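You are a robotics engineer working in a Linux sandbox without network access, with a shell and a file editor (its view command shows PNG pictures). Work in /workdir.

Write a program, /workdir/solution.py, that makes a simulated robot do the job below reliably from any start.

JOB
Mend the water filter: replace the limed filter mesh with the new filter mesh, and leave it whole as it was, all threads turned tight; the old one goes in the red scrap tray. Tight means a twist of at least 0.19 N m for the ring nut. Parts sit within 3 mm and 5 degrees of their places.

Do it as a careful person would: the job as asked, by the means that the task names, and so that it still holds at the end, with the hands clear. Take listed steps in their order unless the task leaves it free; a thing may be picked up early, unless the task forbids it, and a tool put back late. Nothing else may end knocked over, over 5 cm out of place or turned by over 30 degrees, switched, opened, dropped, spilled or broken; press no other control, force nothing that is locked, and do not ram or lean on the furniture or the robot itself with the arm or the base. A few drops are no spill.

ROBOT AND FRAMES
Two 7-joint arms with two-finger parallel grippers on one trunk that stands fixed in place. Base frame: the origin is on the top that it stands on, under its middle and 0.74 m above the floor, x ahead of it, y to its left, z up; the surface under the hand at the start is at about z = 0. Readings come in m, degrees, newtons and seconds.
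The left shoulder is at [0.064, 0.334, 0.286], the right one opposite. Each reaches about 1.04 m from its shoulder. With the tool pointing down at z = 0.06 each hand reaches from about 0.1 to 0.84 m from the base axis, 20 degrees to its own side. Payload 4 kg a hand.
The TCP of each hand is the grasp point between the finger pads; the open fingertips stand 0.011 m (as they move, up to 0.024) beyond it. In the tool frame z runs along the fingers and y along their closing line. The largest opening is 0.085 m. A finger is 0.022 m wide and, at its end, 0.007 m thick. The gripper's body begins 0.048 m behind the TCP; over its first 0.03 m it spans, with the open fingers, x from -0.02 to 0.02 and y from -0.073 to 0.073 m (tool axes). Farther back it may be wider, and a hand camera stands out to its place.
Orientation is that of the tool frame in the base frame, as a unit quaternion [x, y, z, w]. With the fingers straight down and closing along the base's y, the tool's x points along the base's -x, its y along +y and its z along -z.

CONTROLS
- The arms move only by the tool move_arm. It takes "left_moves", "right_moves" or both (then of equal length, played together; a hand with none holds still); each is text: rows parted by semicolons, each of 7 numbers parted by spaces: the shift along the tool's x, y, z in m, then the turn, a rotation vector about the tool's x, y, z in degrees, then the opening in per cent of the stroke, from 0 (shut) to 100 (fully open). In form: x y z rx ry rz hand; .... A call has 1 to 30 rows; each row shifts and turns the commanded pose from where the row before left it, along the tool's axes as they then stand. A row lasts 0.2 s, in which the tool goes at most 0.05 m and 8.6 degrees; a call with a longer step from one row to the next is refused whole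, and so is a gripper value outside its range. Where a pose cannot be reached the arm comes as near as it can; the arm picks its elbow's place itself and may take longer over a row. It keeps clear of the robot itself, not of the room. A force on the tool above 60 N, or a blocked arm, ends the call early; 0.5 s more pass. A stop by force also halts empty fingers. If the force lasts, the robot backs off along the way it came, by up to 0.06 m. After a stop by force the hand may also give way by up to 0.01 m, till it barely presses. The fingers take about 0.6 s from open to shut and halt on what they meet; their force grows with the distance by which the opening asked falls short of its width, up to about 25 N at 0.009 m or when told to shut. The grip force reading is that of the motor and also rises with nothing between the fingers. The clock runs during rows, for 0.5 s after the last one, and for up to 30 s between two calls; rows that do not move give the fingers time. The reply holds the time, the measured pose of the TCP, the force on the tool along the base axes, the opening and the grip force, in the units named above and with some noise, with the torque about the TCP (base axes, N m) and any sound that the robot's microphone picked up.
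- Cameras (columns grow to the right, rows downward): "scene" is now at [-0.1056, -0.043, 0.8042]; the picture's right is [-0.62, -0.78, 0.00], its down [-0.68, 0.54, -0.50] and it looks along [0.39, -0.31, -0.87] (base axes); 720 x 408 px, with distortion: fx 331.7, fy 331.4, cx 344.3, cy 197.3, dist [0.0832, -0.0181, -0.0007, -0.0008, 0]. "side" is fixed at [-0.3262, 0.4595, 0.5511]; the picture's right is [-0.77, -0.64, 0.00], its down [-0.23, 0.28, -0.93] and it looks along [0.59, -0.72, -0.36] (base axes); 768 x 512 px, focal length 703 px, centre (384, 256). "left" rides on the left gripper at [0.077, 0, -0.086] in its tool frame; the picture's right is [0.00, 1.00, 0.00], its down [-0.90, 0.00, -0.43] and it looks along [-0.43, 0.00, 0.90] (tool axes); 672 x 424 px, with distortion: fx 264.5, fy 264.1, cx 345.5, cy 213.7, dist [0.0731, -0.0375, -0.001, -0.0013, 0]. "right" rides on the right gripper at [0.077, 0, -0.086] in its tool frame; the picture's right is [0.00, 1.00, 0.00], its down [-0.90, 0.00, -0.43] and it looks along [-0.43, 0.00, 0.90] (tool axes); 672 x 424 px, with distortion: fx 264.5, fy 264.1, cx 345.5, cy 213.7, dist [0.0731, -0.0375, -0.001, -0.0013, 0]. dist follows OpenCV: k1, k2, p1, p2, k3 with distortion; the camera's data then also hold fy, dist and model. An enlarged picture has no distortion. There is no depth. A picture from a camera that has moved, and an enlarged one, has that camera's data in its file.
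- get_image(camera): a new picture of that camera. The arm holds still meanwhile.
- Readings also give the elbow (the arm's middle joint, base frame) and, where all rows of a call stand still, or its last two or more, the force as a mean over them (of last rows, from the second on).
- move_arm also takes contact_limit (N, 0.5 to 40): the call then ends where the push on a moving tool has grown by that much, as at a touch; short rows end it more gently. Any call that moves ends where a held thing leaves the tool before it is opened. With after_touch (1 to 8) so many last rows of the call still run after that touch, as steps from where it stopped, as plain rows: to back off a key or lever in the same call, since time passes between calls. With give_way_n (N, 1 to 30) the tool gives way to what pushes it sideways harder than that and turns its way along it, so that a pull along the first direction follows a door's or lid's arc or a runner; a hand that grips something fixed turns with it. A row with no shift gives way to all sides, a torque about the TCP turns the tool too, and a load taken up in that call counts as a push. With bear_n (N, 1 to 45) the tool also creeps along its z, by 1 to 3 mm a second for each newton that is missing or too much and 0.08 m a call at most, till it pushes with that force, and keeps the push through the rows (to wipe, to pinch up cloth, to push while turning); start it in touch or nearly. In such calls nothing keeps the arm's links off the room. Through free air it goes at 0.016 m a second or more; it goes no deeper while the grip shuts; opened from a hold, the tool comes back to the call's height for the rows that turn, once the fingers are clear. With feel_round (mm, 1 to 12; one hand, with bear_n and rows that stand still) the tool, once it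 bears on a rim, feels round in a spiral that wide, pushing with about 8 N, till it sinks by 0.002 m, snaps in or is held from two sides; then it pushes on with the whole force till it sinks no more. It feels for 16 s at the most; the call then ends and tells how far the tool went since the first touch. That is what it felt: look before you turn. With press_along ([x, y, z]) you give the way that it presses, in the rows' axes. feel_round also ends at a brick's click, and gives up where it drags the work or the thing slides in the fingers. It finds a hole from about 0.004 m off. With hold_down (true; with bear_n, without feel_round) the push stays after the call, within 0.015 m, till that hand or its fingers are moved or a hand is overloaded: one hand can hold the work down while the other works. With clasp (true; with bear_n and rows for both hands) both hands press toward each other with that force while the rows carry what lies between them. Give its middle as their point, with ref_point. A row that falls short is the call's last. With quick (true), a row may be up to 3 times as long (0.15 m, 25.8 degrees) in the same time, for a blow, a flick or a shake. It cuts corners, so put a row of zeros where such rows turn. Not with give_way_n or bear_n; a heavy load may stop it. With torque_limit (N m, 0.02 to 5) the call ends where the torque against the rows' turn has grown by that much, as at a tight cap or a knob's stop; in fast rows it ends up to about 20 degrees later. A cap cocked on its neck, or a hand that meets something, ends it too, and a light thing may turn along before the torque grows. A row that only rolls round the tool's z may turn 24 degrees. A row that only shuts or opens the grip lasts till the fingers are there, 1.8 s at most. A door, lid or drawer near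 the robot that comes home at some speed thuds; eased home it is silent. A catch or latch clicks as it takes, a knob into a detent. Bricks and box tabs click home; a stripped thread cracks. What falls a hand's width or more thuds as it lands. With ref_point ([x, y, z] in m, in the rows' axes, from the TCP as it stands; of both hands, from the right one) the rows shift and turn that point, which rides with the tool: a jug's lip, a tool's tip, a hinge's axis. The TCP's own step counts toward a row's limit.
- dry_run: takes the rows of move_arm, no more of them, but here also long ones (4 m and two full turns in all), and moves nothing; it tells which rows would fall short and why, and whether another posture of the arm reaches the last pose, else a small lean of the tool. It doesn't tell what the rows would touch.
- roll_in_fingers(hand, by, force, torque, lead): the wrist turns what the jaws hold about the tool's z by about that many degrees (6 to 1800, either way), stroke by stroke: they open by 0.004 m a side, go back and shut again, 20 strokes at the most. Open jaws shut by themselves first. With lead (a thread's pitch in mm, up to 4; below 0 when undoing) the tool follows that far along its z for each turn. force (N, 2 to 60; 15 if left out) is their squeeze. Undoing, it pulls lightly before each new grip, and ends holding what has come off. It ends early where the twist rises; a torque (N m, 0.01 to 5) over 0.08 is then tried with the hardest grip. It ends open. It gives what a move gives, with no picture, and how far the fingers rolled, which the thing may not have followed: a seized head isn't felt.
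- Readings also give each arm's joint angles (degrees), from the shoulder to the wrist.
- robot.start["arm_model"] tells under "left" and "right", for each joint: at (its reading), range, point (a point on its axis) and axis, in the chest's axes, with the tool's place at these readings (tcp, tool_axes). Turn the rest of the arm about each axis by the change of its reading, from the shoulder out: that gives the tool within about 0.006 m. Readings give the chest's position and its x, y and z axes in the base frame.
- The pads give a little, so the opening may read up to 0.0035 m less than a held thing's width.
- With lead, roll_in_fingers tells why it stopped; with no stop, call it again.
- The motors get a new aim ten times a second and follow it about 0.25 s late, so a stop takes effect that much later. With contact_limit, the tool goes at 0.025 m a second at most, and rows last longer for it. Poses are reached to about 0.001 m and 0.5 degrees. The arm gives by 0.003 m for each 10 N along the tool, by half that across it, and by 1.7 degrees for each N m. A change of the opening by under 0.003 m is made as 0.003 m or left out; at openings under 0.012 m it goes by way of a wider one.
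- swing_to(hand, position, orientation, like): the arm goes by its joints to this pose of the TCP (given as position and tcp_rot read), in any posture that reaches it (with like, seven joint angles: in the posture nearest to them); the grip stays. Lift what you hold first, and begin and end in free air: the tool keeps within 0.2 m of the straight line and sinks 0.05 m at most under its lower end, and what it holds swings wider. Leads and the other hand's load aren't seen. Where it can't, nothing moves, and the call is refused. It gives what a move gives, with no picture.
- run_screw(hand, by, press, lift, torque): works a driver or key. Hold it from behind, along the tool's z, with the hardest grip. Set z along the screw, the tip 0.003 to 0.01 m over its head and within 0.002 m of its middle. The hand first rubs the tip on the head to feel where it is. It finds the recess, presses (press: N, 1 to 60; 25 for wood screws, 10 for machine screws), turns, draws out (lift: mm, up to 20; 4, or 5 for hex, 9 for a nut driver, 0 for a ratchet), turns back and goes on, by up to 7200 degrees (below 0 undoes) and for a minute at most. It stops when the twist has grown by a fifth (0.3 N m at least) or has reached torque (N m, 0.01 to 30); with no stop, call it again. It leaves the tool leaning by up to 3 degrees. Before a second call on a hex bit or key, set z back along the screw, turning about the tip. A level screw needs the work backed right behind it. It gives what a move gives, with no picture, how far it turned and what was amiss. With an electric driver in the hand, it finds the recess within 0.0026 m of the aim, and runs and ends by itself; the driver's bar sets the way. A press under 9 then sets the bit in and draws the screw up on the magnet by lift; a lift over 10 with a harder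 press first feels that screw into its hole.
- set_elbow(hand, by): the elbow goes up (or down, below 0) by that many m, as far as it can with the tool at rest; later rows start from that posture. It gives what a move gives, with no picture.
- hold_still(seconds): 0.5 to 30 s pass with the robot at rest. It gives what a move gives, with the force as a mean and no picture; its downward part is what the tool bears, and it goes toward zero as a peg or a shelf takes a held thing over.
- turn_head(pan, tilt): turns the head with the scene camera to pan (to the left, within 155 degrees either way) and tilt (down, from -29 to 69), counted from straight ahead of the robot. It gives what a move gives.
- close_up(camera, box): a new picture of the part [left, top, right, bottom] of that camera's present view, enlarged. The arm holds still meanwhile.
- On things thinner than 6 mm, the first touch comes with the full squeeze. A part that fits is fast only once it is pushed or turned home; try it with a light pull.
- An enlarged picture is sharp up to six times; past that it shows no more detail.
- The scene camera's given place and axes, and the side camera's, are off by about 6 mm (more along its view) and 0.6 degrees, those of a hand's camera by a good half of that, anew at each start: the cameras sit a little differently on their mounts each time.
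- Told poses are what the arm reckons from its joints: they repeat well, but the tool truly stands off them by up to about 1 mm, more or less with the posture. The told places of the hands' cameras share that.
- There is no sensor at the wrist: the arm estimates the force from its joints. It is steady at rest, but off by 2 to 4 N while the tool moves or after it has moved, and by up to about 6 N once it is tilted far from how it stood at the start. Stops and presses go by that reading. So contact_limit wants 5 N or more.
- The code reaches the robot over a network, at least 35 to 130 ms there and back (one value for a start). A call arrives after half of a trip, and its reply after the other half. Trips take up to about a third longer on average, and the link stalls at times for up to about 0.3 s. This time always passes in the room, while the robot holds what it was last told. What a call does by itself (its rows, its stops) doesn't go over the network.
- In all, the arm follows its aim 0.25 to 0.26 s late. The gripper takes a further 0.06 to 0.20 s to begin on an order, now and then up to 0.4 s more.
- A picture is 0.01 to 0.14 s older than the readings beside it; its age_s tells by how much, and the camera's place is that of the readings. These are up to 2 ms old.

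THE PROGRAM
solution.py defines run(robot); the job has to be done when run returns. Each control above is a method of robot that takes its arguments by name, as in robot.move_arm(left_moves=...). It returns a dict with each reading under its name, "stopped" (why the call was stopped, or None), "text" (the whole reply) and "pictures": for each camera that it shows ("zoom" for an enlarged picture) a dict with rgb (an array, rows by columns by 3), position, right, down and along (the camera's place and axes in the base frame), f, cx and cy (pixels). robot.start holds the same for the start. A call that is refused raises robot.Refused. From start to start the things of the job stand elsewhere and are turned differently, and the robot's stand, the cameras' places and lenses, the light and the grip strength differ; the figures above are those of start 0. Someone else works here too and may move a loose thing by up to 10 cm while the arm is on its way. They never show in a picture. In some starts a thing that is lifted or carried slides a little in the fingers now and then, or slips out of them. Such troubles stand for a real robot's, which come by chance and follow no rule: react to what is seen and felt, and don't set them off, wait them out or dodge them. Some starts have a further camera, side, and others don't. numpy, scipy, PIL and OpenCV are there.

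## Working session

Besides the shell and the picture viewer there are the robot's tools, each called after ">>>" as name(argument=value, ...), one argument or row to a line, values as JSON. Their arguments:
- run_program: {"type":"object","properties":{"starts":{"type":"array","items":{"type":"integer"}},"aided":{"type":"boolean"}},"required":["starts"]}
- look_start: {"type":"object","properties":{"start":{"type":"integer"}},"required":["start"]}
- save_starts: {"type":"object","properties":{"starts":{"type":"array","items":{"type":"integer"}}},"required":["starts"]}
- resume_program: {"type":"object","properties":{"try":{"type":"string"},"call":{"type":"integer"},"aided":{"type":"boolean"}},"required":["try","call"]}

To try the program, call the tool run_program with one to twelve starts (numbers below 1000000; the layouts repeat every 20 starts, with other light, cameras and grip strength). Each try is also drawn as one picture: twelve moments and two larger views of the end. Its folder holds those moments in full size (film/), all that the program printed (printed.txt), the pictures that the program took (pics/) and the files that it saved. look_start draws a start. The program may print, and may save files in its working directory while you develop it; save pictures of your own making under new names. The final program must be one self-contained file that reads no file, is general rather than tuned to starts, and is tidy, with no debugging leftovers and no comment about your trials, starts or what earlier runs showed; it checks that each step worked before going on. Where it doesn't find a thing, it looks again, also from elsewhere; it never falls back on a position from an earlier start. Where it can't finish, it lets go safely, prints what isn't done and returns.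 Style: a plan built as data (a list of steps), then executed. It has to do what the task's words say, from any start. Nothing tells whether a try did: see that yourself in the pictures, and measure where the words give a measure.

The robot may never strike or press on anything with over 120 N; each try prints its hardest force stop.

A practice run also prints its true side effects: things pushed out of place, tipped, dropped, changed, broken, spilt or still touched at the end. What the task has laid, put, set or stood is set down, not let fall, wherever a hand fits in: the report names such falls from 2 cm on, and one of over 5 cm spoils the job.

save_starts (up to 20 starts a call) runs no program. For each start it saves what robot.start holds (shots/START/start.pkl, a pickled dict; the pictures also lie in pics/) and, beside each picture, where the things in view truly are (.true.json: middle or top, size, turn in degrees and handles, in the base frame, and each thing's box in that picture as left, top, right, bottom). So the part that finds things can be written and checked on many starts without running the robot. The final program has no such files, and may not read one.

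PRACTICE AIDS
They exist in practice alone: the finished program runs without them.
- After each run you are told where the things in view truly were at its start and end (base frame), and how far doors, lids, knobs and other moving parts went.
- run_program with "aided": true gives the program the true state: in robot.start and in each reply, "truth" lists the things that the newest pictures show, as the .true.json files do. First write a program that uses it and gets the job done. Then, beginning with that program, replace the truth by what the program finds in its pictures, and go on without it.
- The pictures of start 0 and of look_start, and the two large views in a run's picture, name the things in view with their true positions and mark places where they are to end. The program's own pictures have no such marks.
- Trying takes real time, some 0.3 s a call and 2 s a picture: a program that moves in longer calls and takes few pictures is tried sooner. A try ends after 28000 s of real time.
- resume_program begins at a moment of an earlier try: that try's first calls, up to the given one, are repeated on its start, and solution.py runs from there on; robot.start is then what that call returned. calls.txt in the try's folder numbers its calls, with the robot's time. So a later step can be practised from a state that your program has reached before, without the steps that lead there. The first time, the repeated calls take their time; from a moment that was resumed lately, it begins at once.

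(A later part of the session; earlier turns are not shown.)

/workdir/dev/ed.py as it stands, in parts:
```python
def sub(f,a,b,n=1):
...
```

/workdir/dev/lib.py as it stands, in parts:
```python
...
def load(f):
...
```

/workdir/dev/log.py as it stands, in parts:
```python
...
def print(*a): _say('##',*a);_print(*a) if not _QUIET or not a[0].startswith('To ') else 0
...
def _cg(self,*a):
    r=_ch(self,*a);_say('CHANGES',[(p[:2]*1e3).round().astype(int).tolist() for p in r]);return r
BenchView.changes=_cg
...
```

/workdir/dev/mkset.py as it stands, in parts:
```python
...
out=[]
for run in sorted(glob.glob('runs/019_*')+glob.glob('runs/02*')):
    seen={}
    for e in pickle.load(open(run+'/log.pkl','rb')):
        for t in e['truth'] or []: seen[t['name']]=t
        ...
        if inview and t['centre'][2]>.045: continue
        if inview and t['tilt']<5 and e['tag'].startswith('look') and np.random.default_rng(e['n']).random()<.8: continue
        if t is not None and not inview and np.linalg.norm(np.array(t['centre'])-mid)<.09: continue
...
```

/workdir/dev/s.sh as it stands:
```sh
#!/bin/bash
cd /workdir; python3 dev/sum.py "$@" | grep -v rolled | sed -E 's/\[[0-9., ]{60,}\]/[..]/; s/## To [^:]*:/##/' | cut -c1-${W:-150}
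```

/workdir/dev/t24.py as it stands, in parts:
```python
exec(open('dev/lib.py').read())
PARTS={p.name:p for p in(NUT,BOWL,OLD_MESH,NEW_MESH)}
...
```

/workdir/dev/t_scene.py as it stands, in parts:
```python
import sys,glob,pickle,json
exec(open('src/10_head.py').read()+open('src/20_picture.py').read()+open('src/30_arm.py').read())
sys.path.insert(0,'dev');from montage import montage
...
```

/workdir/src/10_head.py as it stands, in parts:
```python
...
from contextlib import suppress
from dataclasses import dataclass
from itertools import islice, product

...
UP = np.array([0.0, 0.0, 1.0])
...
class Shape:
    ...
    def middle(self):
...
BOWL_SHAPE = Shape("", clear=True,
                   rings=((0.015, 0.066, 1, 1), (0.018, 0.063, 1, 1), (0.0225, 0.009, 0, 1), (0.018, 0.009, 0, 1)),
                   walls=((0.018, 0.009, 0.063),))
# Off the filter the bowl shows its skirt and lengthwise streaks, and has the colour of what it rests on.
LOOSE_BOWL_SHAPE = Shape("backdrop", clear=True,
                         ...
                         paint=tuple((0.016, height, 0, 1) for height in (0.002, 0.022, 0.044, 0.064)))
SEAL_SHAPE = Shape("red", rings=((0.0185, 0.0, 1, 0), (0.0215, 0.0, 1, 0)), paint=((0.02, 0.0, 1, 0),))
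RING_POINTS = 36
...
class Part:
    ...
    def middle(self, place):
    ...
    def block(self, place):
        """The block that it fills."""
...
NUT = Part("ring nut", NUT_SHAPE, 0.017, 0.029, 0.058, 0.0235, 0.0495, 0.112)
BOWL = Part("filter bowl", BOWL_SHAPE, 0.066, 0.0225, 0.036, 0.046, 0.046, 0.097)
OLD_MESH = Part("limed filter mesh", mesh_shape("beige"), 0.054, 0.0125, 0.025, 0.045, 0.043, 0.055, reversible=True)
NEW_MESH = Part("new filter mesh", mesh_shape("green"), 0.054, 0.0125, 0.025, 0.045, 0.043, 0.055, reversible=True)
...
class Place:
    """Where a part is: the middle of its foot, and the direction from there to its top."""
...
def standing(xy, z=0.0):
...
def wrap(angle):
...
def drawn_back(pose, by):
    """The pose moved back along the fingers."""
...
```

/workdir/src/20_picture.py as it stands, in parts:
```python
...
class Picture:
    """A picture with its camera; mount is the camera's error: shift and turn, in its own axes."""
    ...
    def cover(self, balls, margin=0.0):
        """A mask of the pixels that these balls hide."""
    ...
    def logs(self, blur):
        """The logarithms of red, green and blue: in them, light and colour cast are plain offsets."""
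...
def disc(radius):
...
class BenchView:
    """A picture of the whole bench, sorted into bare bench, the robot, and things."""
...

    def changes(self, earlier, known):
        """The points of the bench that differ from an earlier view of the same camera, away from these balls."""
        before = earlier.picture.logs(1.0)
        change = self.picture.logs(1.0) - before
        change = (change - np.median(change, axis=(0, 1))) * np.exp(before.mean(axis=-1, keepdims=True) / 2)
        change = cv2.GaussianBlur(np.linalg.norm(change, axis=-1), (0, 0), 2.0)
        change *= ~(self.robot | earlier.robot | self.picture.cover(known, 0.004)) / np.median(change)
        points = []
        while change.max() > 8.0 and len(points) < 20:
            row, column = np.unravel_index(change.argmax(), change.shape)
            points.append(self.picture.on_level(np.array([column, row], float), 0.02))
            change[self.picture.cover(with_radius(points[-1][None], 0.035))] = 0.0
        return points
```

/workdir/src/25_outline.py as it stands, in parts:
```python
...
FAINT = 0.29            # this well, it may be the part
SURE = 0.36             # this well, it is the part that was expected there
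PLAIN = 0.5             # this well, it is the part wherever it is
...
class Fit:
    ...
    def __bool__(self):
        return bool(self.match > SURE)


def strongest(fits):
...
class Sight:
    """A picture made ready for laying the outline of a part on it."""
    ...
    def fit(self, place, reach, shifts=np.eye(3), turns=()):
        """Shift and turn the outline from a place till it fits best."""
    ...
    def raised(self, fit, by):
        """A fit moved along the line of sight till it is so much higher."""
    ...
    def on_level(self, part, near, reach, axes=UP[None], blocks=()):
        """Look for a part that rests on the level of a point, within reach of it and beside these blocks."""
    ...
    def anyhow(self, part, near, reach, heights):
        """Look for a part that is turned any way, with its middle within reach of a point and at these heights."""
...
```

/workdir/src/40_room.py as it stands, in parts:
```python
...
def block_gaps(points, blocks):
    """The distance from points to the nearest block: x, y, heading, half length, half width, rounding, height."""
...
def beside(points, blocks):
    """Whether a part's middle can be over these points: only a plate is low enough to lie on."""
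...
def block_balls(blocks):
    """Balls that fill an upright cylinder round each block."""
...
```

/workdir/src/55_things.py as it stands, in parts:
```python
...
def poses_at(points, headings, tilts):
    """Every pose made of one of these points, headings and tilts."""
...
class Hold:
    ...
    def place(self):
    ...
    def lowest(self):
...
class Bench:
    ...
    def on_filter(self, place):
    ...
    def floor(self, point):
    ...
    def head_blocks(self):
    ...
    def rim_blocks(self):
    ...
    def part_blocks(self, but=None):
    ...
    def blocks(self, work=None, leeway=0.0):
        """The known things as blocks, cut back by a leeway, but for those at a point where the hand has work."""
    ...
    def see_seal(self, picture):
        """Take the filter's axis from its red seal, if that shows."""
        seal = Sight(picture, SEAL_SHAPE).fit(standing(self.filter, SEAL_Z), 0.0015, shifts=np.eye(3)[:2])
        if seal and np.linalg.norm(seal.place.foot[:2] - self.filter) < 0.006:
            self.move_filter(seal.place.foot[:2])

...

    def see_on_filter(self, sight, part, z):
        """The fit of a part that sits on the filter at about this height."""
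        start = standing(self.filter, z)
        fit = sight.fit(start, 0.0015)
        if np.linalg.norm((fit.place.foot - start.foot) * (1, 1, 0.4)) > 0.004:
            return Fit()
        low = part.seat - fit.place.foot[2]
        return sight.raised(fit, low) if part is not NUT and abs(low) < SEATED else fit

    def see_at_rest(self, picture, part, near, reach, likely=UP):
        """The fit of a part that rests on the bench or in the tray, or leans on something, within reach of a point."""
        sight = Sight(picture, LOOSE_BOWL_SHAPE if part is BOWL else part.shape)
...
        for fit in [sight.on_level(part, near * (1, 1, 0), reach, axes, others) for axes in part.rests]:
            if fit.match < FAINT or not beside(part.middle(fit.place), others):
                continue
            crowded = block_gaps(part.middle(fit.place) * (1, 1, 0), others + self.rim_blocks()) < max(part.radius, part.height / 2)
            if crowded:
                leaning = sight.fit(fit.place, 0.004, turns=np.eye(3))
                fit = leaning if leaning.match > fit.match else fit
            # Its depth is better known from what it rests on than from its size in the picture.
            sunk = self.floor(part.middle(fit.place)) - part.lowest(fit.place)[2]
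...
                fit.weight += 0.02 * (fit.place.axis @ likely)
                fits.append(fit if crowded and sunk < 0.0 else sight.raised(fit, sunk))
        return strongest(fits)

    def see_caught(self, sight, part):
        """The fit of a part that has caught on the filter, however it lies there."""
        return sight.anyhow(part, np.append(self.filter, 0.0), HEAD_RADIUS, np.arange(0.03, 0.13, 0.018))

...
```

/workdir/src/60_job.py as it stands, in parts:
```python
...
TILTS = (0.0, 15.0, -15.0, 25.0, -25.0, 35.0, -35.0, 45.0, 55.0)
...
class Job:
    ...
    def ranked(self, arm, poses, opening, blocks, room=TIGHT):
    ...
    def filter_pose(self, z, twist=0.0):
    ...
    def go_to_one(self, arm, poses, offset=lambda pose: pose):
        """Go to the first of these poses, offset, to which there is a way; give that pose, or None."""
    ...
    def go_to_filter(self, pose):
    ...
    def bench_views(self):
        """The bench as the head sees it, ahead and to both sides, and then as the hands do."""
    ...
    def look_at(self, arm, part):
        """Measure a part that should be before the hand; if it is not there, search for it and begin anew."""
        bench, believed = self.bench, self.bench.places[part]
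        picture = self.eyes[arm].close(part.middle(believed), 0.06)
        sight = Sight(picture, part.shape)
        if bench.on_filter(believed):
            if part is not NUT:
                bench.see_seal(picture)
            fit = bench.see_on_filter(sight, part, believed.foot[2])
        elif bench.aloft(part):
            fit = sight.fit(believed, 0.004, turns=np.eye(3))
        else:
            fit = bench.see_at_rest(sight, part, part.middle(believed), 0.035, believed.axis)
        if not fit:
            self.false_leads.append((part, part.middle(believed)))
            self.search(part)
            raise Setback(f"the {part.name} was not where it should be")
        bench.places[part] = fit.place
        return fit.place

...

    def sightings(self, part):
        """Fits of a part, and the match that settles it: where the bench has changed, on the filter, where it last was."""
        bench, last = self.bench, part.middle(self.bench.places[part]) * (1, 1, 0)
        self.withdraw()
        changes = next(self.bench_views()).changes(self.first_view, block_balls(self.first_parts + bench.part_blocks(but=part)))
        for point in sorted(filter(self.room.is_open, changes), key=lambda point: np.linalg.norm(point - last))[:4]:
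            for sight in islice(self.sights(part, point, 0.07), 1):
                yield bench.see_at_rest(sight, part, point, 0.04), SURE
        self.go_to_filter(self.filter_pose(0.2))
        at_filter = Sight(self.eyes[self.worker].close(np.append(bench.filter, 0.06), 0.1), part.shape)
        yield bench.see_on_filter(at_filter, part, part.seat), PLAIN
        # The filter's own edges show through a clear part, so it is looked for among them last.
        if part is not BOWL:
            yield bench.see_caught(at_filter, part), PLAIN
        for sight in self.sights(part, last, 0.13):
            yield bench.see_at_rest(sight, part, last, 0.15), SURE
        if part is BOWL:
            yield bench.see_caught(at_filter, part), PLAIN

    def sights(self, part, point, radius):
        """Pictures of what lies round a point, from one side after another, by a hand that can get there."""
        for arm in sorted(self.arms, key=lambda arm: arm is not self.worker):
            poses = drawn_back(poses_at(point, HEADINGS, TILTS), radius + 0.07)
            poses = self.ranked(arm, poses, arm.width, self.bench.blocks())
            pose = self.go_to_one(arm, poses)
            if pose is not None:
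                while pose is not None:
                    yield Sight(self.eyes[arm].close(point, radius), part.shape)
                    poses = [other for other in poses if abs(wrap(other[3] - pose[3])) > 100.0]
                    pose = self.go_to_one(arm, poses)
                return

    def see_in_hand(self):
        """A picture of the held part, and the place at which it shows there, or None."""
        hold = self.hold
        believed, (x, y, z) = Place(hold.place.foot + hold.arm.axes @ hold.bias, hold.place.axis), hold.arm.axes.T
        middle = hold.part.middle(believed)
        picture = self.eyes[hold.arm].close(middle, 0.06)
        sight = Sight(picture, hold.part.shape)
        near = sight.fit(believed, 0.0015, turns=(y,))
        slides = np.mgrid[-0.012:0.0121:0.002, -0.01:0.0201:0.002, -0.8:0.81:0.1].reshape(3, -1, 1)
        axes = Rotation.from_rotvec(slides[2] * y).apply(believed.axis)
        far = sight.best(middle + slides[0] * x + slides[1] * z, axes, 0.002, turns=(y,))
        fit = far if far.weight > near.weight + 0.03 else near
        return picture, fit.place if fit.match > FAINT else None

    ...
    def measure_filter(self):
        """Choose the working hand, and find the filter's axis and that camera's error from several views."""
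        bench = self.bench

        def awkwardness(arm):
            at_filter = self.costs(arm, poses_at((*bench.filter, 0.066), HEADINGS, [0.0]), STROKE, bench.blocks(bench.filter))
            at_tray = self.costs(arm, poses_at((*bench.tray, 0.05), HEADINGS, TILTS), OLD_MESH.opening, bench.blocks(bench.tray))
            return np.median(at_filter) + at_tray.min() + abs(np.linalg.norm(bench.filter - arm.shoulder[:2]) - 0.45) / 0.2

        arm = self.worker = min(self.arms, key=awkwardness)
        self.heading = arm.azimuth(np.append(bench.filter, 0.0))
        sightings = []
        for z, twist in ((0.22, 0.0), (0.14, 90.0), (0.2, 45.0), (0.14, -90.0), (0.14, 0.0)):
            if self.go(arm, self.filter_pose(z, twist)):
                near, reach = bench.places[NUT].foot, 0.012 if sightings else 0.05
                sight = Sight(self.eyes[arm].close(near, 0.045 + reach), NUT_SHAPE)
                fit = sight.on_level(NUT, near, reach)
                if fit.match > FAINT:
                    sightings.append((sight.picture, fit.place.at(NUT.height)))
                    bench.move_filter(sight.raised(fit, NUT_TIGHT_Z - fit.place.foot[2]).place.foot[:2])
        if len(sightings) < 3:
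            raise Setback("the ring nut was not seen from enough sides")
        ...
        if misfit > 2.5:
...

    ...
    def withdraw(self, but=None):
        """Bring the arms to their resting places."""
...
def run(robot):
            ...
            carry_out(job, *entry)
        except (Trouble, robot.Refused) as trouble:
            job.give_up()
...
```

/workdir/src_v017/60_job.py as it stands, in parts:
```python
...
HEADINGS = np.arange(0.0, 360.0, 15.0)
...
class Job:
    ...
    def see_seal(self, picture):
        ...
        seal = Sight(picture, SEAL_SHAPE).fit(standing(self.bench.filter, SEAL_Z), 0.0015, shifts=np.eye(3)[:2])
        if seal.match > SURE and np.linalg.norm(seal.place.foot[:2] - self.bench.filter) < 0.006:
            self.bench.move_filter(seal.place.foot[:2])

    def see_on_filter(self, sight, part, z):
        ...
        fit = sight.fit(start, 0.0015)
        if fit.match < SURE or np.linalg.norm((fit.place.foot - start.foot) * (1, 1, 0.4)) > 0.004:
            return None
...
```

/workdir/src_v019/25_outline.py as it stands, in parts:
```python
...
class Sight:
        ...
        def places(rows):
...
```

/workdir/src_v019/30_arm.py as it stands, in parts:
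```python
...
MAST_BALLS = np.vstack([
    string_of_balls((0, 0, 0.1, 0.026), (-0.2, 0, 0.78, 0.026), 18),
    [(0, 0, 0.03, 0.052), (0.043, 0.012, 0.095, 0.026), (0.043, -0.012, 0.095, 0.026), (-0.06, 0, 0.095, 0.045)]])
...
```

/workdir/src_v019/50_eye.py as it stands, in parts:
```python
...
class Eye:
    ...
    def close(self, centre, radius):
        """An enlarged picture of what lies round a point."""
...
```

```bash
cd /workdir && cat > /tmp/e.py <<'EOF'
exec(open('/workdir/dev/ed.py').read())
sub('src/25_outline.py','return bool(self.match > SURE)','return bool(self.match > FAINT)')
sub('src/55_things.py','if seal and np','if seal.match > SURE and np')
sub('src/55_things.py','''        if np.linalg.norm((fit.place.foot - start.foot)''','''        if fit.match < SURE or np.linalg.norm((fit.place.foot - start.foot)''')
sub('src/55_things.py','if fit.match < FAINT or not beside','if not fit or not beside')
sub('src/60_job.py','return picture, fit.place if fit.match > FAINT else None','return picture, fit.place if fit else None')
sub('src/60_job.py','                if fit.match > FAINT:\n','                if fit:\n')
sub('src/60_job.py','''        sight = Sight(picture, part.shape)
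        if bench.on_filter(believed):''','''        if bench.on_filter(believed):''')
sub('src/60_job.py','bench.see_on_filter(sight, part, believed.foot[2])','bench.see_on_filter(picture, part, believed.foot[2])')
sub('src/60_job.py','fit = sight.fit(believed, 0.004, turns=np.eye(3))','fit = Sight(picture, part.shape).fit(believed, 0.004, turns=np.eye(3))')
sub('src/60_job.py','bench.see_at_rest(sight, part, part.middle(believed)','bench.see_at_rest(picture, part, part.middle(believed)')
sub('src/55_things.py','''    def see_on_filter(self, sight, part, z):
        """The fit of a part that sits on the filter at about this height."""
        start = standing(self.filter, z)''','''    def see_on_filter(self, picture, part, z):
        """The fit of a part that sits on the filter at about this height."""
        sight, start = Sight(picture, part.shape), standing(self.filter, z)''')
sub('src/55_things.py','''    def see_caught(self, sight, part):''','''    def see_caught(self, picture, part):''')
sub('src/55_things.py','return sight.anyhow(','return Sight(picture, part.shape).anyhow(')
s=open('/workdir/src/60_job.py').read()
a=s.index('    def sightings(self, part)');b=s.index('    def see_in_hand(self)')
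s=s[:a]+'''    def sightings(self, part):
        """Fits of a part, and the match that settles it: where the bench has changed, on the filter, where it last was."""
        bench, last = self.bench, part.middle(self.bench.places[part]) * (1, 1, 0)
        self.withdraw()
        changes = next(self.bench_views()).changes(self.first_view, block_balls(self.first_parts + bench.part_blocks(but=part)))
        for point in islice(filter(self.room.is_open, changes), 4):
            for picture in islice(self.pictures(point, 0.075), 1):
                yield bench.see_at_rest(picture, part, point, 0.045), SURE
        self.go_to_filter(self.filter_pose(0.2))
        of_filter = self.eyes[self.worker].close(np.append(bench.filter, 0.06), 0.1)
        yield bench.see_on_filter(of_filter, part, part.seat), PLAIN
        # The filter's own edges can pass for the clear bowl's, so it is looked for among them last.
        if part is not BOWL:
            yield bench.see_caught(of_filter, part), PLAIN
        for picture in self.pictures(last, 0.13):
            yield bench.see_at_rest(picture, part, last, 0.15), SURE
        if part is BOWL:
            yield bench.see_caught(of_filter, part), PLAIN

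    def pictures(self, point, radius):
        """Pictures of what lies round a point, from one side after another, by a hand that can get there."""
        for arm in sorted(self.arms, key=lambda arm: arm is not self.worker):
            poses = drawn_back(poses_at(point, HEADINGS, TILTS), radius + 0.07)
            poses = self.ranked(arm, poses, arm.width, self.bench.blocks())
            pose = self.go_to_one(arm, poses)
            if pose is not None:
                while pose is not None:
                    yield self.eyes[arm].close(point, radius)
                    poses = [other for other in poses if abs(wrap(other[3] - pose[3])) > 100.0]
                    pose = self.go_to_one(arm, poses)
                return

'''+s[b:]
open('/workdir/src/60_job.py','w').write(s)
s=open('/workdir/src/20_picture.py').read()
a=s.index('    def changes(self')
s=s[:a]+'''    def changes(self, earlier, known):
        """Points that differ from an earlier view of the same camera, away from these balls, the plainest first."""
        before = earlier.picture.logs(1.0)
        change = self.picture.logs(1.0) - before
        change = (change - np.median(change, axis=(0, 1))) * np.exp(before.mean(axis=-1, keepdims=True) / 2)
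        change = cv2.GaussianBlur(np.linalg.norm(change, axis=-1), (0, 0), 2.0)
        peaks = (change == cv2.dilate(change, disc(5))) & (change > 7.0 * np.median(change))
        peaks &= ~(self.robot | earlier.robot | self.picture.cover(known, 0.004))
        points = []
        for point in self.picture.on_level(np.argwhere(peaks)[np.argsort(-change[peaks]), ::-1].astype(float), 0.02):
            if all(np.linalg.norm(point - other) > 0.035 for other in points):
                points.append(point)
        return points

'''
open('/workdir/src/20_picture.py','w').write(s)
EOF
python3 /tmp/e.py; cat > dev/t25.py <<'EOF'
exec(open('dev/lib.py').read())
PARTS={p.name:p for p in(NUT,BOWL,OLD_MESH,NEW_MESH)}
for run in sorted(glob.glob('runs/02*')+glob.glob('runs/019*')):
    A=pickle.load(open(run+'/log.pkl','rb'))
    L=[e for e in A if e['cam']=='scene' and e['pic']['f']<400 and 'dist' in e['pic']]
    V0=BenchView(Picture(L[0]['pic']),MAST_BALLS);first=[e for e in A if e['bench']][0]['bench'][2];last=None
    for b in L[1:]:
        if not b['tag'].startswith('search'): continue
        p=PARTS[[p for p in PARTS if p in b['tag']][0]];t={t['name']:t for t in b['truth']}.get(p.name)
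        if t is None or last==t['centre']: continue
        last=t['centre']
        V=BenchView(Picture(b['pic']),MAST_BALLS)
        known=[PARTS[n].block(Place(*v)) for n,v in first.items()]+[PARTS[n].block(Place(*v)) for n,v in b['bench'][2].items() if n!=p.name]
        c=[q for q in V.changes(V0,block_balls(known)) if .08<q[0]<.52 and -.33<q[1]<.25]
        print(run,b['n'],p.name,t['centre'],[int(np.linalg.norm(q[:2]-t['centre'][:2])*1e3) for q in c],[(q[:2]*1e3).round().astype(int).tolist() for q in c][:4])
EOF
python3 dev/t25.py
```

```text
runs/019_start1 128 new filter mesh [0.236, 0.009, 0.012] [14, 305, 123] [[242, -4], [286, -292], [300, -97]]
runs/019_start10 81 filter bowl [0.286, -0.072, 0.02] [41, 91, 61] [[263, -106], [352, -8], [310, -15]]
runs/019_start3 77 filter bowl [0.276, -0.081, 0.02] [27] [[249, -86]]
runs/020_start1 71 filter bowl [0.444, -0.229, 0.02] [14, 300] [[430, -234], [216, -33]]
runs/020_start1 123 new filter mesh [0.232, 0.017, 0.013] [27, 115] [[213, -3], [311, -67]]
runs/020_start1 181 filter bowl [0.444, -0.229, 0.02] [21, 18] [[459, -213], [426, -233]]
runs/020_start21 96 limed filter mesh [0.291, -0.194, 0.012] [28, 157] [[263, -190], [174, -88]]
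runs/020_start3 75 filter bowl [0.298, -0.042, 0.02] [29, 32] [[283, -67], [267, -32]]
runs/020_start3 128 new filter mesh [0.281, -0.006, 0.013] [26] [[258, -18]]
runs/020_start3 187 filter bowl [0.338, -0.028, 0.02] [18] [[356, -28]]
runs/020_start4 69 filter bowl [0.338, -0.209, 0.02] [21, 25, 185] [[317, -205], [358, -224], [165, -142]]
runs/020_start6 53 ring nut [0.249, -0.069, 0.009] [3] [[250, -66]]
runs/020_start6 163 ring nut [0.28, -0.045, 0.009] [5, 278] [[285, -46], [218, -317]]
```

```bash
cd /workdir && python3 - <<'EOF'
exec(open('/workdir/dev/ed.py').read())
sub('src/60_job.py','self.pictures(point, 0.075)','self.pictures(point, 0.08)')
sub('src/60_job.py','part, point, 0.045), SURE','part, point, 0.05), SURE')
sub('dev/log.py',"for p in r]);return r","for p in r if -.1<p[0]<.7 and abs(p[1])<.55][:5]);return r")
EOF
cat src/*.py dev/log.py dev/drop.py > solution.py && python3 -c "import solution" && sed -n '/^ 13[0-9] /,/^ 16[0-9] /p' runs/020_start10/log.txt | cut -c1-170; python3 dev/t21.py 020_start10:142,145
```

```text
 132   313 look r new filter mesh [508. 189.   0.] shift [-0.9 -2.8  0. ] err [0.8 0.2 0. ] tilt 0/0 [0.87, 0.39] cpu 2
 139   324 ref  new filter mesh [-2.1  0.5  2.9] r tilt -0 lean -0 w 24.8 err [0.5 0.5 0. ] tilt 0/0 [0.78, 0.78]
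 143   331 FAILED look_in_hand [0.27, 0.42] []
 143   331 ## To fit the new mesh: the new filter mesh has turned in the fingers; going on from there.
 146   335 FAILED look_in_hand [0.4, 0.56] []
 146   335 ## To fit the new mesh: the new filter mesh has turned in the fingers; going on from there.
 149   342 hand new filter mesh [35.2  0.  62.8] slid [-0.8  0.   1.4] lean -38.1 err [ 1.8  0.9 -0.1] tilt 0/2 [0.53, 0.53]
 152   349 touch z 0.0712
 156   352 look r new filter mesh [309. 239.   0.] shift [-1.8 -1.5  0. ] err [ 0.  -0.1  0. ] tilt 0/0 [0.82, 0.27] cpu 2
 160   362 look r new filter mesh [309. 239.   0.] shift [0.3 0.3 0. ] err [0.3 0.2 0. ] tilt 0/0 [0.86, 0.35] cpu 2
```

>>> run_program(
  starts=[4,21,1,3,7,12],
  aided=true,
)

```text
start 4: the program ran to its end; ended at 666 s after 266 calls; force stops 0; side effects: wj wf limed was dropped, not set down; picture: runs/021_start4/film.png
truly, at the start (base frame, m): new filter mesh middle [0.095, -0.095, 0.027], turned -156.0 degrees; filter bowl middle [0.165, -0.2, 0.079], turned -90.0 degrees; ring nut middle [0.165, -0.2, 0.052], turned -90.0 degrees; limed filter mesh middle [0.165, -0.2, 0.07], turned -90.0 degrees; red scrap tray top [0.18, -0.39, 0.004], turned -90.0 degrees; leaflet middle [0.51, 0.026, 0.133], turned -101.0 degrees; scrap tray middle [0.18, -0.39, 0.018], turned -90.0 degrees; filter head middle [0.165, -0.2, 0.032], turned -90.0 degrees
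truly, at the end (base frame, m): new filter mesh middle [0.165, -0.2, 0.07], turned 69.0 degrees; filter bowl middle [0.165, -0.2, 0.079], turned -100.0 degrees; ring nut middle [0.165, -0.2, 0.052], turned 106.0 degrees; limed filter mesh middle [0.137, -0.363, 0.016], turned 179.0 degrees; red scrap tray top [0.18, -0.39, 0.004], turned -90.0 degrees; flange nut middle [0.565, 0.465, 0.009], turned -87.0 degrees; parts bin middle [0.615, 0.44, 0.035], turned -91.0 degrees; leaflet middle [0.51, 0.026, 0.133], turned -101.0 degrees; flange nut middle [0.615, 0.464, 0.009], turned -93.0 degrees; scrap tray middle [0.18, -0.39, 0.018], turned -90.0 degrees; filter head middle [0.165, -0.2, 0.032], turned -89.0 degrees
The filter is mended.

start 21: the program ran to its end; ended at 767 s after 328 calls; force stops 0; side effects: none; picture: runs/021_start21/film.png
truly, at the start (base frame, m): new filter mesh middle [0.243, 0.177, 0.027], turned -146.0 degrees; filter bowl middle [0.215, -0.1, 0.079], turned -90.0 degrees; ring nut middle [0.215, -0.1, 0.052], turned -90.0 degrees; limed filter mesh middle [0.215, -0.1, 0.07], turned -90.0 degrees; red scrap tray top [0.23, -0.29, 0.004], turned -90.0 degrees; leaflet middle [0.576, 0.14, 0.133], turned -108.0 degrees; scrap tray middle [0.23, -0.29, 0.018], turned -90.0 degrees
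truly, at the end (base frame, m): new filter mesh middle [0.215, -0.1, 0.07], turned -81.0 degrees; filter bowl middle [0.215, -0.1, 0.079], turned -89.0 degrees; ring nut middle [0.215, -0.1, 0.052], turned 170.0 degrees; limed filter mesh middle [0.221, -0.298, 0.031], turned 35.0 degrees; red scrap tray top [0.23, -0.29, 0.004], turned -90.0 degrees; leaflet middle [0.576, 0.14, 0.133], turned -108.0 degrees; scrap tray middle [0.23, -0.29, 0.018], turned -90.0 degrees
The filter is mended.

start 1: the program ran to its end; ended at 480 s after 209 calls; force stops 0; side effects: none; picture: runs/021_start1/film.png
truly, at the start (base frame, m): new filter mesh middle [0.243, 0.177, 0.027], turned -146.0 degrees; filter bowl middle [0.215, -0.1, 0.079], turned -90.0 degrees; ring nut middle [0.215, -0.1, 0.052], turned -90.0 degrees; limed filter mesh middle [0.215, -0.1, 0.07], turned -90.0 degrees; red scrap tray top [0.23, -0.29, 0.004], turned -90.0 degrees; leaflet middle [0.576, 0.14, 0.133], turned -108.0 degrees; filter head middle [0.215, -0.1, 0.032], turned -90.0 degrees; scrap tray middle [0.23, -0.29, 0.018], turned -90.0 degrees
truly, at the end (base frame, m): new filter mesh middle [0.215, -0.1, 0.07], turned 64.0 degrees; filter bowl middle [0.515, 0.344, 0.02], turned -15.0 degrees; ring nut middle [0.368, 0.024, 0.009], turned 179.0 degrees; limed filter mesh middle [0.229, -0.288, 0.031], turned -44.0 degrees; red scrap tray top [0.23, -0.29, 0.004], turned -90.0 degrees; leaflet middle [0.576, 0.14, 0.133], turned -108.0 degrees; scrap tray middle [0.23, -0.29, 0.018], turned -90.0 degrees
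Stopped: no hand can get to the filter bowl. Not done: fit the bowl; put the ring nut on; tighten the ring nut; draw the hands clear.

start 3: the program crashed; ended at 311 s after 126 calls; force stops 0; side effects: none; picture: runs/021_start3/film.png
truly, at the start (base frame, m): new filter mesh middle [0.304, 0.323, 0.027], turned -108.0 degrees; filter bowl middle [0.215, -0.15, 0.079], turned -90.0 degrees; ring nut middle [0.215, -0.15, 0.052], turned -90.0 degrees; limed filter mesh middle [0.215, -0.15, 0.07], turned -90.0 degrees; red scrap tray top [0.23, -0.34, 0.004], turned -90.0 degrees; scrap tray middle [0.23, -0.34, 0.018], turned -90.0 degrees; leaflet middle [0.626, 0.132, 0.133], turned -94.0 degrees; filter head middle [0.215, -0.15, 0.032], turned -90.0 degrees
truly, at the end (base frame, m): new filter mesh middle [0.351, -0.078, 0.026], turned -48.0 degrees; filter bowl middle [0.279, -0.086, 0.02], turned 31.0 degrees; ring nut middle [0.36, -0.081, 0.009], turned 163.0 degrees; limed filter mesh middle [0.225, -0.341, 0.031], turned -38.0 degrees; red scrap tray top [0.23, -0.34, 0.004], turned -90.0 degrees; leaflet middle [0.626, 0.132, 0.133], turned -94.0 degrees; scrap tray middle [0.23, -0.34, 0.018], turned -90.0 degrees; filter head middle [0.215, -0.15, 0.032], turned -90.0 degrees; flange nut middle [0.616, 0.514, 0.009], turned -87.0 degrees; flange nut middle [0.665, 0.466, 0.009], turned -84.0 degrees
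  self.go_to_filter(hold.poses(np.append(bench.filter, part.seat + height + 0.008), [self.heading])[0])
    ~~~~~~~~~~~~~~~~~^^^^^^^^^^^^^^^^^^^^^^^^^^^^^^^^^^^^^^^^^^^^^^^^^^^^^^^^^^^^^^^^^^^^^^^^^^^^^^^^^^^^
  File "solution.py", line 1203, in go_to_filter
    if self.go_to_one(self.worker, [pose]) is None:
       ~~~~~~~~~~~~~~^^^^^^^^^^^^^^^^^^^^^
  File "solution.py", line 1200, in go_to_one
    return next((pose for pose in poses[:6] if self.go(arm, offset(pose))), None)
  File "solution.py", line 1200, in <genexpr>
    return next((pose for pose in poses[:6] if self.go(arm, offset(pose))), None)
                                               ~~~~~~~^^^^^^^^^^^^^^^^^^^
  File "solution.py", line 1774, in _g
    r=_go(self,arm,goal);q=arm.reading('joint angles')
  File "solution.py", line 1189, in go
    self.check_hold()
    ~~~~~~~~~~~~~~~^^
  File "solution.py", line 1343, in check_hold
    self.search(hold.part)
    ~~~~~~~~~~~^^^^^^^^^^^
  File "solution.py", line 1744, in g
    try: r=f(self,*a,**k)
           ~^^^^^^^^^^^^^
  File "solution.py", line 1266, in search
    for fit, enough in self.sightings(part):
                       ~~~~~~~~~~~~~~^^^^^^
  File "solution.py", line 1282, in sightings
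    changes = next(self.bench_views()).changes(self.first_view, block_balls(self.first_parts + bench.part_blocks(but=part)))
  File "solution.py", line 1788, in _cg
    r=_ch(self,*a);_say('CHANGES',[(p[:2]*1e3).round().astype(int).tolist() for p in r if -.1<p[0]<.7 and abs(p[1])<.55][:5]);return r
  File "solution.py", line 341, in changes
    for point in self.picture.on_level(np.argwhere(peaks)[np.argsort(-change[peaks]), ::-1].astype(float), 0.02):
                 ~~~~~~~~~~~~~~~~~~~~~^^^^^^^^^^^^^^^^^^^^^^^^^^^^^^^^^^^^^^^^^^^^^^^^^^^^^^^^^^^^^^^^^^^^^^^^^^
  File "solution.py", line 238, in on_level
    flat = cv2.undistortPoints(flat.astype(np.float64), np.eye(3), self.dist)[:, 0]
           ~~~~~~~~~~~~~~~~~~~^^^^^^^^^^^^^^^^^^^^^^^^^^^^^^^^^^^^^^^^^^^^^^^
cv2.error: OpenCV(4.12.0) /io/opencv/modules/calib3d/src/undistort.dispatch.cpp:347: error: (-215:Assertion failed) CV_IS_MAT(_src) && CV_IS_MAT(_dst) && (_src->rows == 1 || _src->cols == 1) && (_dst->rows == 1 || _dst->cols == 1) && _src->cols + _src->rows - 1 == _dst->rows + _dst->cols - 1 && (CV_MAT_TYPE(_src->type) == CV_32FC2 || CV_MAT_TYPE(_src->type) == CV_64FC2) && (CV_MAT_TYPE(_dst->type) == CV_32FC2 || CV_MAT_TYPE(_dst->type) == CV_64FC2) in function 'cvUndistortPointsInternal'

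start 7: the program ran to its end; ended at 810 s after 360 calls; force stops 0; side effects: none; picture: runs/021_start7/film.png
truly, at the start (base frame, m): new filter mesh middle [0.111, -0.073, 0.027], turned -113.0 degrees; filter bowl middle [0.215, -0.15, 0.079], turned -90.0 degrees; ring nut middle [0.215, -0.15, 0.052], turned -90.0 degrees; limed filter mesh middle [0.215, -0.15, 0.07], turned -90.0 degrees; red scrap tray top [0.23, -0.34, 0.004], turned -90.0 degrees; leaflet middle [0.647, 0.124, 0.133], turned -81.0 degrees; filter head middle [0.215, -0.15, 0.032], turned -90.0 degrees; scrap tray middle [0.23, -0.34, 0.018], turned -90.0 degrees
truly, at the end (base frame, m): new filter mesh middle [0.215, -0.15, 0.07], turned -5.0 degrees; filter bowl middle [0.215, -0.15, 0.079], turned -89.0 degrees; ring nut middle [0.215, -0.15, 0.052], turned 130.0 degrees; limed filter mesh middle [0.225, -0.343, 0.031], turned -43.0 degrees; red scrap tray top [0.23, -0.34, 0.004], turned -90.0 degrees; scrap tray middle [0.23, -0.34, 0.018], turned -90.0 degrees; leaflet middle [0.647, 0.124, 0.133], turned -81.0 degrees; filter head middle [0.215, -0.15, 0.032], turned -90.0 degrees
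The filter is mended.

start 12: the program ran to its end; ended at 441 s after 174 calls; force stops 0; side effects: none; picture: runs/021_start12/film.png
truly, at the start (base frame, m): new filter mesh middle [0.166, 0.184, 0.027], turned -121.0 degrees; filter bowl middle [0.165, -0.1, 0.079], turned -90.0 degrees; ring nut middle [0.165, -0.1, 0.052], turned -90.0 degrees; limed filter mesh middle [0.165, -0.1, 0.07], turned -90.0 degrees; red scrap tray top [0.18, -0.29, 0.004], turned -90.0 degrees; leaflet middle [0.429, 0.118, 0.133], turned -71.0 degrees; scrap tray middle [0.18, -0.29, 0.018], turned -90.0 degrees
truly, at the end (base frame, m): new filter mesh middle [0.165, -0.099, 0.07], turned -138.0 degrees; filter bowl middle [0.165, -0.1, 0.079], turned -104.0 degrees; ring nut middle [0.165, -0.1, 0.052], turned 150.0 degrees; limed filter mesh middle [0.169, -0.291, 0.031], turned -44.0 degrees; red scrap tray top [0.18, -0.29, 0.004], turned -90.0 degrees; leaflet middle [0.429, 0.118, 0.133], turned -71.0 degrees; scrap tray middle [0.18, -0.29, 0.018], turned -90.0 degrees; parts bin middle [0.615, 0.54, 0.035], turned -91.0 degrees
The filter is mended.
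```

```bash
cd /workdir; dev/s.sh runs/021_start{4,21,1,3,7,12}
```

```text
===== runs/021_start4
 23 50 calib left 5 [ 1.4 -0.5 0.3] [ 0.1 -0.1 -0. ] [ 165.3 -199.8 60. ] misfit 0.37
 81 229 ['heard: thud']
 82 229 DROP limed mesh [ 179. -404. 98.] spin 12
 91 248 CHANGES [[168, -136]]
 101 274 SEARCH limed mesh [ 137. -363. 18.] err [-0.2 -0.4 2.3] tilt 91/90 [0.02, 0.22, 0.0, 0.35, 0.35, 0.58, 0.49, 0.6] cpu 17
 101 274 ## the limed mesh slipped out of the fingers
 116 309 DROP new mesh [ 150. -166. 74.] spin -13
 123 324 joints left True [44. 8. 52. 91. -6. 84. 8.] [420.1 330.1 360. 0. 0. ]
 124 327 joints untangle left [44. 8. 52. 91. -6. 84. 8.] [ 7. 6. 8. 90. -1. 84. 1.] 2.9 s
 126 328 CHANGES [[144, -64], [550, 494]]
 130 336 SEARCH new mesh [ 112. -109. 12.] err [ 0.1 1. -0.5] tilt 90/90 [0.22, 0.65] cpu 3
 130 336 ## the new mesh slipped out of the fingers
 152 375 look l new mesh [203. 47. 12.] shift [ 26.8 -46.9 0.5] err [ 0.9 0.4 -0.5] tilt 90/90 [0.26, 0.79] cpu 3
 205 484 joints untangle left [37. 7. 43. 91. -5. 84. 6.] [ 7. 6. 8. 90. -1. 84. 2.] 2.5 s
 207 485 CHANGES [[312, -159], [374, -157], [550, 494]]
 211 493 SEARCH bowl [ 316. -159. 33.] err [0.3 0.2 0. ] tilt 0/0 [0.44, 0.26, 0.1] cpu 6
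 211 493 FAILED look_at [0.44, 0.26, 0.1] [([0.316, -0.159, 0.033], 0)]
 211 493 ## the bowl was not where it should be
 267 666 ## The is mended.
===== runs/021_start21
 23 49 calib left 5 [-0.3 -0.8 -1.3] [ 0.3 -0.1 -0.1] [215.7 -99.8 60. ] misfit 0.56
 75 208 look l bowl [ 371. -141. 0.] shift [ 0.6 -0.1 0.2] err [ 1. -0. 0.] tilt 0/0 [0.44, 0.33, 0.17] cpu 5
 89 234 DROP limed mesh [ 225. -160. 102.] spin 10
 98 250 CHANGES [[261, -152]]
 102 258 SEARCH limed mesh [ 291. -172. 13.] err [1.1 0.7 0.3] tilt 92/90 [0.28, 0.62, 0.66] cpu 4
 102 258 ## the limed mesh slipped out of the fingers
 117 289 FAILED look_in_hand [0.78, 0.78] []
 117 289 ## the limed mesh has turned in the fingers
 144 339 ## the scrap tray is not quite where it was thought to be
 160 364 look l new mesh [244. 178. -0.] shift [ -6.1 -14.7 -0. ] err [0.8 0.7 0. ] tilt 0/0 [0.85, 0.34] cpu 3
 160 364 ## the new mesh is not quite where it was thought to be
 164 380 joints left True [166. -19. 147. 137. -6. 34. 121.] [256.6 190.6 112.6 225. 15. ]
175 399 dry left x4 {'joint 1 at its end '}
 227 488 ['heard: thud']
 228 488 DROP ring nut [247. -57. 131.] spin 0
 235 502 joints untangle left [37. 7. 44. 91. -5. 84. 7.] [ 8. 7. 10. 90. -1. 84. 2.] 2.6 s
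 237 503 CHANGES [[425, -318], [221, -16], [256, -344]]
 241 511 SEARCH ring nut [ 423. -314. 29.] err [ 4.3 5.5 -0. ] tilt 90/90 [0.16, 0.14, 0.72] cpu 5
 241 511 ## the ring nut slipped out of the fingers
 329 767 ## The is mended.
===== runs/021_start1
 23 47 calib left 5 [-2.8 0.2 -5.2] [-0.2 -0.2 -0.1] [ 214.9 -100.5 60. ] misfit 0.41
 64 194 ['heard: thud']
 65 194 DROP bowl [ 372. -172. 77.] spin 18
 74 210 CHANGES [[374, -196], [421, -198]]
 78 218 SEARCH bowl [ 403. -214. 20.] err [-0. -0. 0.2] tilt 94/95 [0.23, 0.22, 0.39] cpu 6
 78 218 ## the bowl slipped out of the fingers
 114 286 DROP new mesh [253. -7. 75.] spin 0
 122 298 CHANGES [[216, -4], [286, -295], [300, -103], [311, -62]]
 125 304 SEARCH new mesh [230. 16. 12.] err [ 0.5 -1.1 -0.5] tilt 90/90 [0.2, 0.64] cpu 3
 125 304 ## the new mesh slipped out of the fingers
 180 409 look r bowl [ 392. -198. 22.] shift [ 6.5 -11.4 0. ] err [ 6.4 -11.4 0.2] tilt 94/95 [0.15, 0.2, 0.4] cpu 5
 180 409 ## the bowl is not quite where it was thought to be
 184 417 look r bowl [ 392. -198. 22.] shift [-0.1 -0.4 0. ] err [ 6.3 -11.8 0.2] tilt 94/95 [0.15, 0.2, 0.41] cpu 5
 191 432 ref bowl [-3.8 0.3 7.1] r tilt -40 lean 54 w 35.7 err [ 7. -11.4 0.2] tilt 94/95 [0.4, 0.4]
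 194 441 DROP bowl [262. -28. 117.] spin 17
 202 454 CHANGES [[367, 25], [527, 332], [488, 342]]
 208 470 SEARCH bowl [515. 345. 20.] err [0.3 0.7 0.2] tilt 94/95 [0.3, 0.24, 0.2, 0.05, 0.05, 0.37] cpu 12
 208 470 ## the bowl slipped out of the fingers
 210 480 ## Stopped: no hand can get to the bowl. Not done: fit the bowl; put the ring nut on; tighten the ring nut; draw the hands clear.
===== runs/021_start3
 6 18 joints untangle left [35. 7. 40. 91. -4. 84. 6.] [ 4. 6. 5. 90. -1. 84. 1.] 2.4 s
 26 52 calib left 5 [-0.4 -2.4 1.7] [-0.3 0. -0.1] [ 214.9 -149.2 60. ] misfit 0.38
 69 200 DROP bowl [267. -1. 34.] spin 13
 77 213 CHANGES [[277, -84]]
 80 220 SEARCH bowl [300. -75. 21.] err [0. 0.6 0.5] tilt 95/95 [0.23, 0.27, 0.48, 0.49] cpu 6
 80 220 ## the bowl slipped out of the fingers
 119 297 DROP new mesh [266. -85. 73.] spin -12
===== runs/021_start7
 6 18 joints untangle left [39. 7. 46. 91. -5. 84. 7.] [ 8. 6. 10. 90. -1. 84. 2.] 2.7 s
 26 52 calib left 5 [-0.8 -0.9 -1. ] [0.1 0.1 0.1] [ 214.7 -150.2 60. ] misfit 0.34
 44 159 ['heard: thud']
 45 159 DROP ring nut [369. -97. 68.] spin 12
 53 172 CHANGES [[352, -96], [212, -91]]
 56 179 SEARCH ring nut [351. -78. 8.] err [ 0.3 -0.2 -0.5] tilt 180/180 [0.61, 0.76, 0.21] cpu 5
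 56 179 ## the ring nut slipped out of the fingers
 78 215 look l bowl [270. 19. 0.] shift [ 0.5 -0.9 0.4] err [ 0.1 -0.3 0. ] tilt 0/0 [0.41, 0.3, 0.2] cpu 5
 89 238 DROP limed mesh [ 215. -173. 89.] spin -17
 98 253 CHANGES [[249, -12], [213, -224], [233, 29], [212, -88], [281, -133]]
 113 282 SEARCH limed mesh [ 214. -150. 70.] err [-0.3 -0.2 -0. ] tilt 0/0 [0.01, 0.04, 0.07, 0.27, 0.01, 0.01, 0.05, 0.29, 0.71] cpu 12
 113 282 ## the limed mesh slipped out of the fingers
 151 342 DROP new mesh [111. -79. 85.] spin 18
 159 357 CHANGES [[109, -141], [245, -12], [287, -134], [213, -229], [233, 29]]
 163 365 SEARCH new mesh [ 109. -153. 13.] err [-0.8 0.4 -0.5] tilt 90/90 [0.26, 0.65] cpu 4
 163 365 ## the new mesh slipped out of the fingers
 178 393 FAILED look_in_hand [0.84, 0.84] []
 178 393 ## the new mesh has turned in the fingers
 236 497 look l bowl [270. 19. 0.] shift [-0. 0.3 0. ] err [0.1 0.1 0. ] tilt 0/0 [0.41, 0.3, 0.19] cpu 5
 361 810 ## The is mended.
===== runs/021_start12
 24 48 calib left 5 [ 1.4 -0. 1.7] [-0.2 0.2 0. ] [165.6 -99.8 60. ] misfit 0.34
 69 196 look l bowl [ 320. -210. 0.] shift [0.4 0.2 0.6] err [ 0.2 -0.1 0. ] tilt 0/0 [0.43, 0.32, 0.17] cpu 5
 118 280 look l bowl [ 320. -210. -0.] shift [ 0.2 0.3 -0. ] err [0.4 0.2 0. ] tilt 0/0 [0.42, 0.32, 0.18] cpu 5
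 129 301 hand bowl [ 0.2 0. 46.2] slid [-0. 0. 0.4] lean -0.4 err [ 0.4 -0. -0.3] tilt 0/0 [0.44, 0.44]
 175 441 ## The is mended.
```

```bash
cd /workdir && cat > /tmp/e.py <<'EOF'
exec(open('/workdir/dev/ed.py').read())
s=open('/workdir/src/10_head.py').read()
a=s.index("# Off the filter the bowl shows");b=s.index("SEAL_SHAPE =")
s=s[:a]+'''# Off the filter the bowl has the colour of what it rests on; lying, it shows its skirt and lengthwise streaks.
STANDING_BOWL_SHAPE = replace(BOWL_SHAPE, colour="backdrop",
                              paint=tuple((0.016, height, 0, 1) for height in (0.002, 0.022, 0.044, 0.064)))
LYING_BOWL_SHAPE = replace(STANDING_BOWL_SHAPE,
                           rings=BOWL_SHAPE.rings[:3] + ((0.0175, 0.0, -1, 1),),
                           walls=tuple((radius, 0.009, 0.063) for radius in (0.018, 0.012, 0.004)))
'''+s[b:]
s=s.replace('from dataclasses import dataclass','from dataclasses import dataclass, replace')
open('/workdir/src/10_head.py','w').write(s)
s=open('/workdir/src/55_things.py').read()
a=s.index("    def see_at_rest(");b=s.index("    def see_caught(")
s=s[:a]+'''    def see_at_rest(self, picture, part, near, reach, likely=UP):
        """The fit of a part that rests on the bench or in the tray, or leans on something, within reach of a point."""
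        fits, others = [], self.head_blocks() + self.part_blocks(but=part)
        shapes = (STANDING_BOWL_SHAPE, STANDING_BOWL_SHAPE, LYING_BOWL_SHAPE) if part is BOWL else repeat(part.shape)
        for axes, shape in zip(part.rests, shapes):
            sight = Sight(picture, shape)
            fit = sight.on_level(part, near * (1, 1, 0), reach, axes, others)
            if not fit or not beside(part.middle(fit.place), others):
                continue
            gap = block_gaps(part.middle(fit.place) * (1, 1, 0), others + self.rim_blocks())
            may_lean = gap < max(part.radius, part.height / 2)
            if may_lean:
                fit = max(fit, sight.fit(fit.place, 0.004, turns=np.eye(3)), key=lambda fit: fit.match)
            # Its depth is better known from what it rests on than from its size in the picture.
            sunk = self.floor(part.middle(fit.place)) - part.lowest(fit.place)[2]
            if abs(sunk) < 0.1 * (picture.origin[2] - part.middle(fit.place)[2]):
                fit.weight += 0.02 * (fit.place.axis @ likely)
                fits.append(fit if may_lean and sunk < 0.0 else sight.raised(fit, sunk))
        return strongest(fits)

'''+s[b:]
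open('/workdir/src/55_things.py','w').write(s)
sub('src/10_head.py','islice, product','islice, product, repeat')
sub('src/20_picture.py','''        for point in self.picture.on_level(np.argwhere(peaks)[np.argsort(-change[peaks]), ::-1].astype(float), 0.02):
''','''        for row, column in np.argwhere(peaks)[np.argsort(-change[peaks])]:
            point = self.picture.on_level(np.array([column, row], float), 0.02)
''')
sub('src/60_job.py','''        except (Trouble, robot.Refused) as trouble:''','''        except Exception as trouble:''')
EOF
python3 /tmp/e.py; sed -i "s/glob.glob('runs\/019_\*')+//; s/np.random.default_rng(e\['n'\]).random()<.8/0/" dev/mkset.py; python3 dev/mkset.py; echo "FAINT=0.05" > /tmp/v.py; export OMP_NUM_THREADS=1 OPENBLAS_NUM_THREADS=1; python3 dev/t22.py bowl /tmp/v.py
```

```text
Counter({('filter bowl', None): 162, ('filter bowl', 90): 46, ('ring nut', 0): 22, ('new filter mesh', 0): 18, ('limed filter mesh', 90): 18, ('new filter mesh', 90): 14, ('filter bowl', 0): 14, ('limed filter mesh', None): 11, ('limed filter mesh', 0): 9, ('new filter mesh', 180): 8, ('ring nut', 90): 8, ('ring nut', 180): 2})
good [0.39, 0.39, 0.39, 0.4, 0.4, 0.4, 0.41, 0.41, 0.42, 0.42, 0.43, 0.43, 0.45, 0.45, 0.45, 0.47, 0.47, 0.48, 0.48, 0.49, 0.49, 0.51, 0.56, 0.66, 0.67, 0.68, 0.7, 0.7, 0.71]
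bad 1 [('021_start1', 183, 0.41, 13, 94, 95)]
false [0.0, 0.0, 0.0, 0.0, 0.0, 0.0, 0.0, 0.0, 0.0, 0.0, 0.0, 0.0, 0.0, 0.0, 0.0, 0.0, 0.0, 0.0, 0.0, 0.07, 0.08, 0.08, 0.1, 0.11, 0.12, 0.13, 0.16, 0.16, 0.17, 0.22, 0.22, 0.23, 0.26] []
cpu 4.39170058147619
```

```bash
cd /workdir && cp -r src src_v022 && cat src/*.py dev/log.py > solution.py && python3 -c "import solution"
```

```text
(no output)
```

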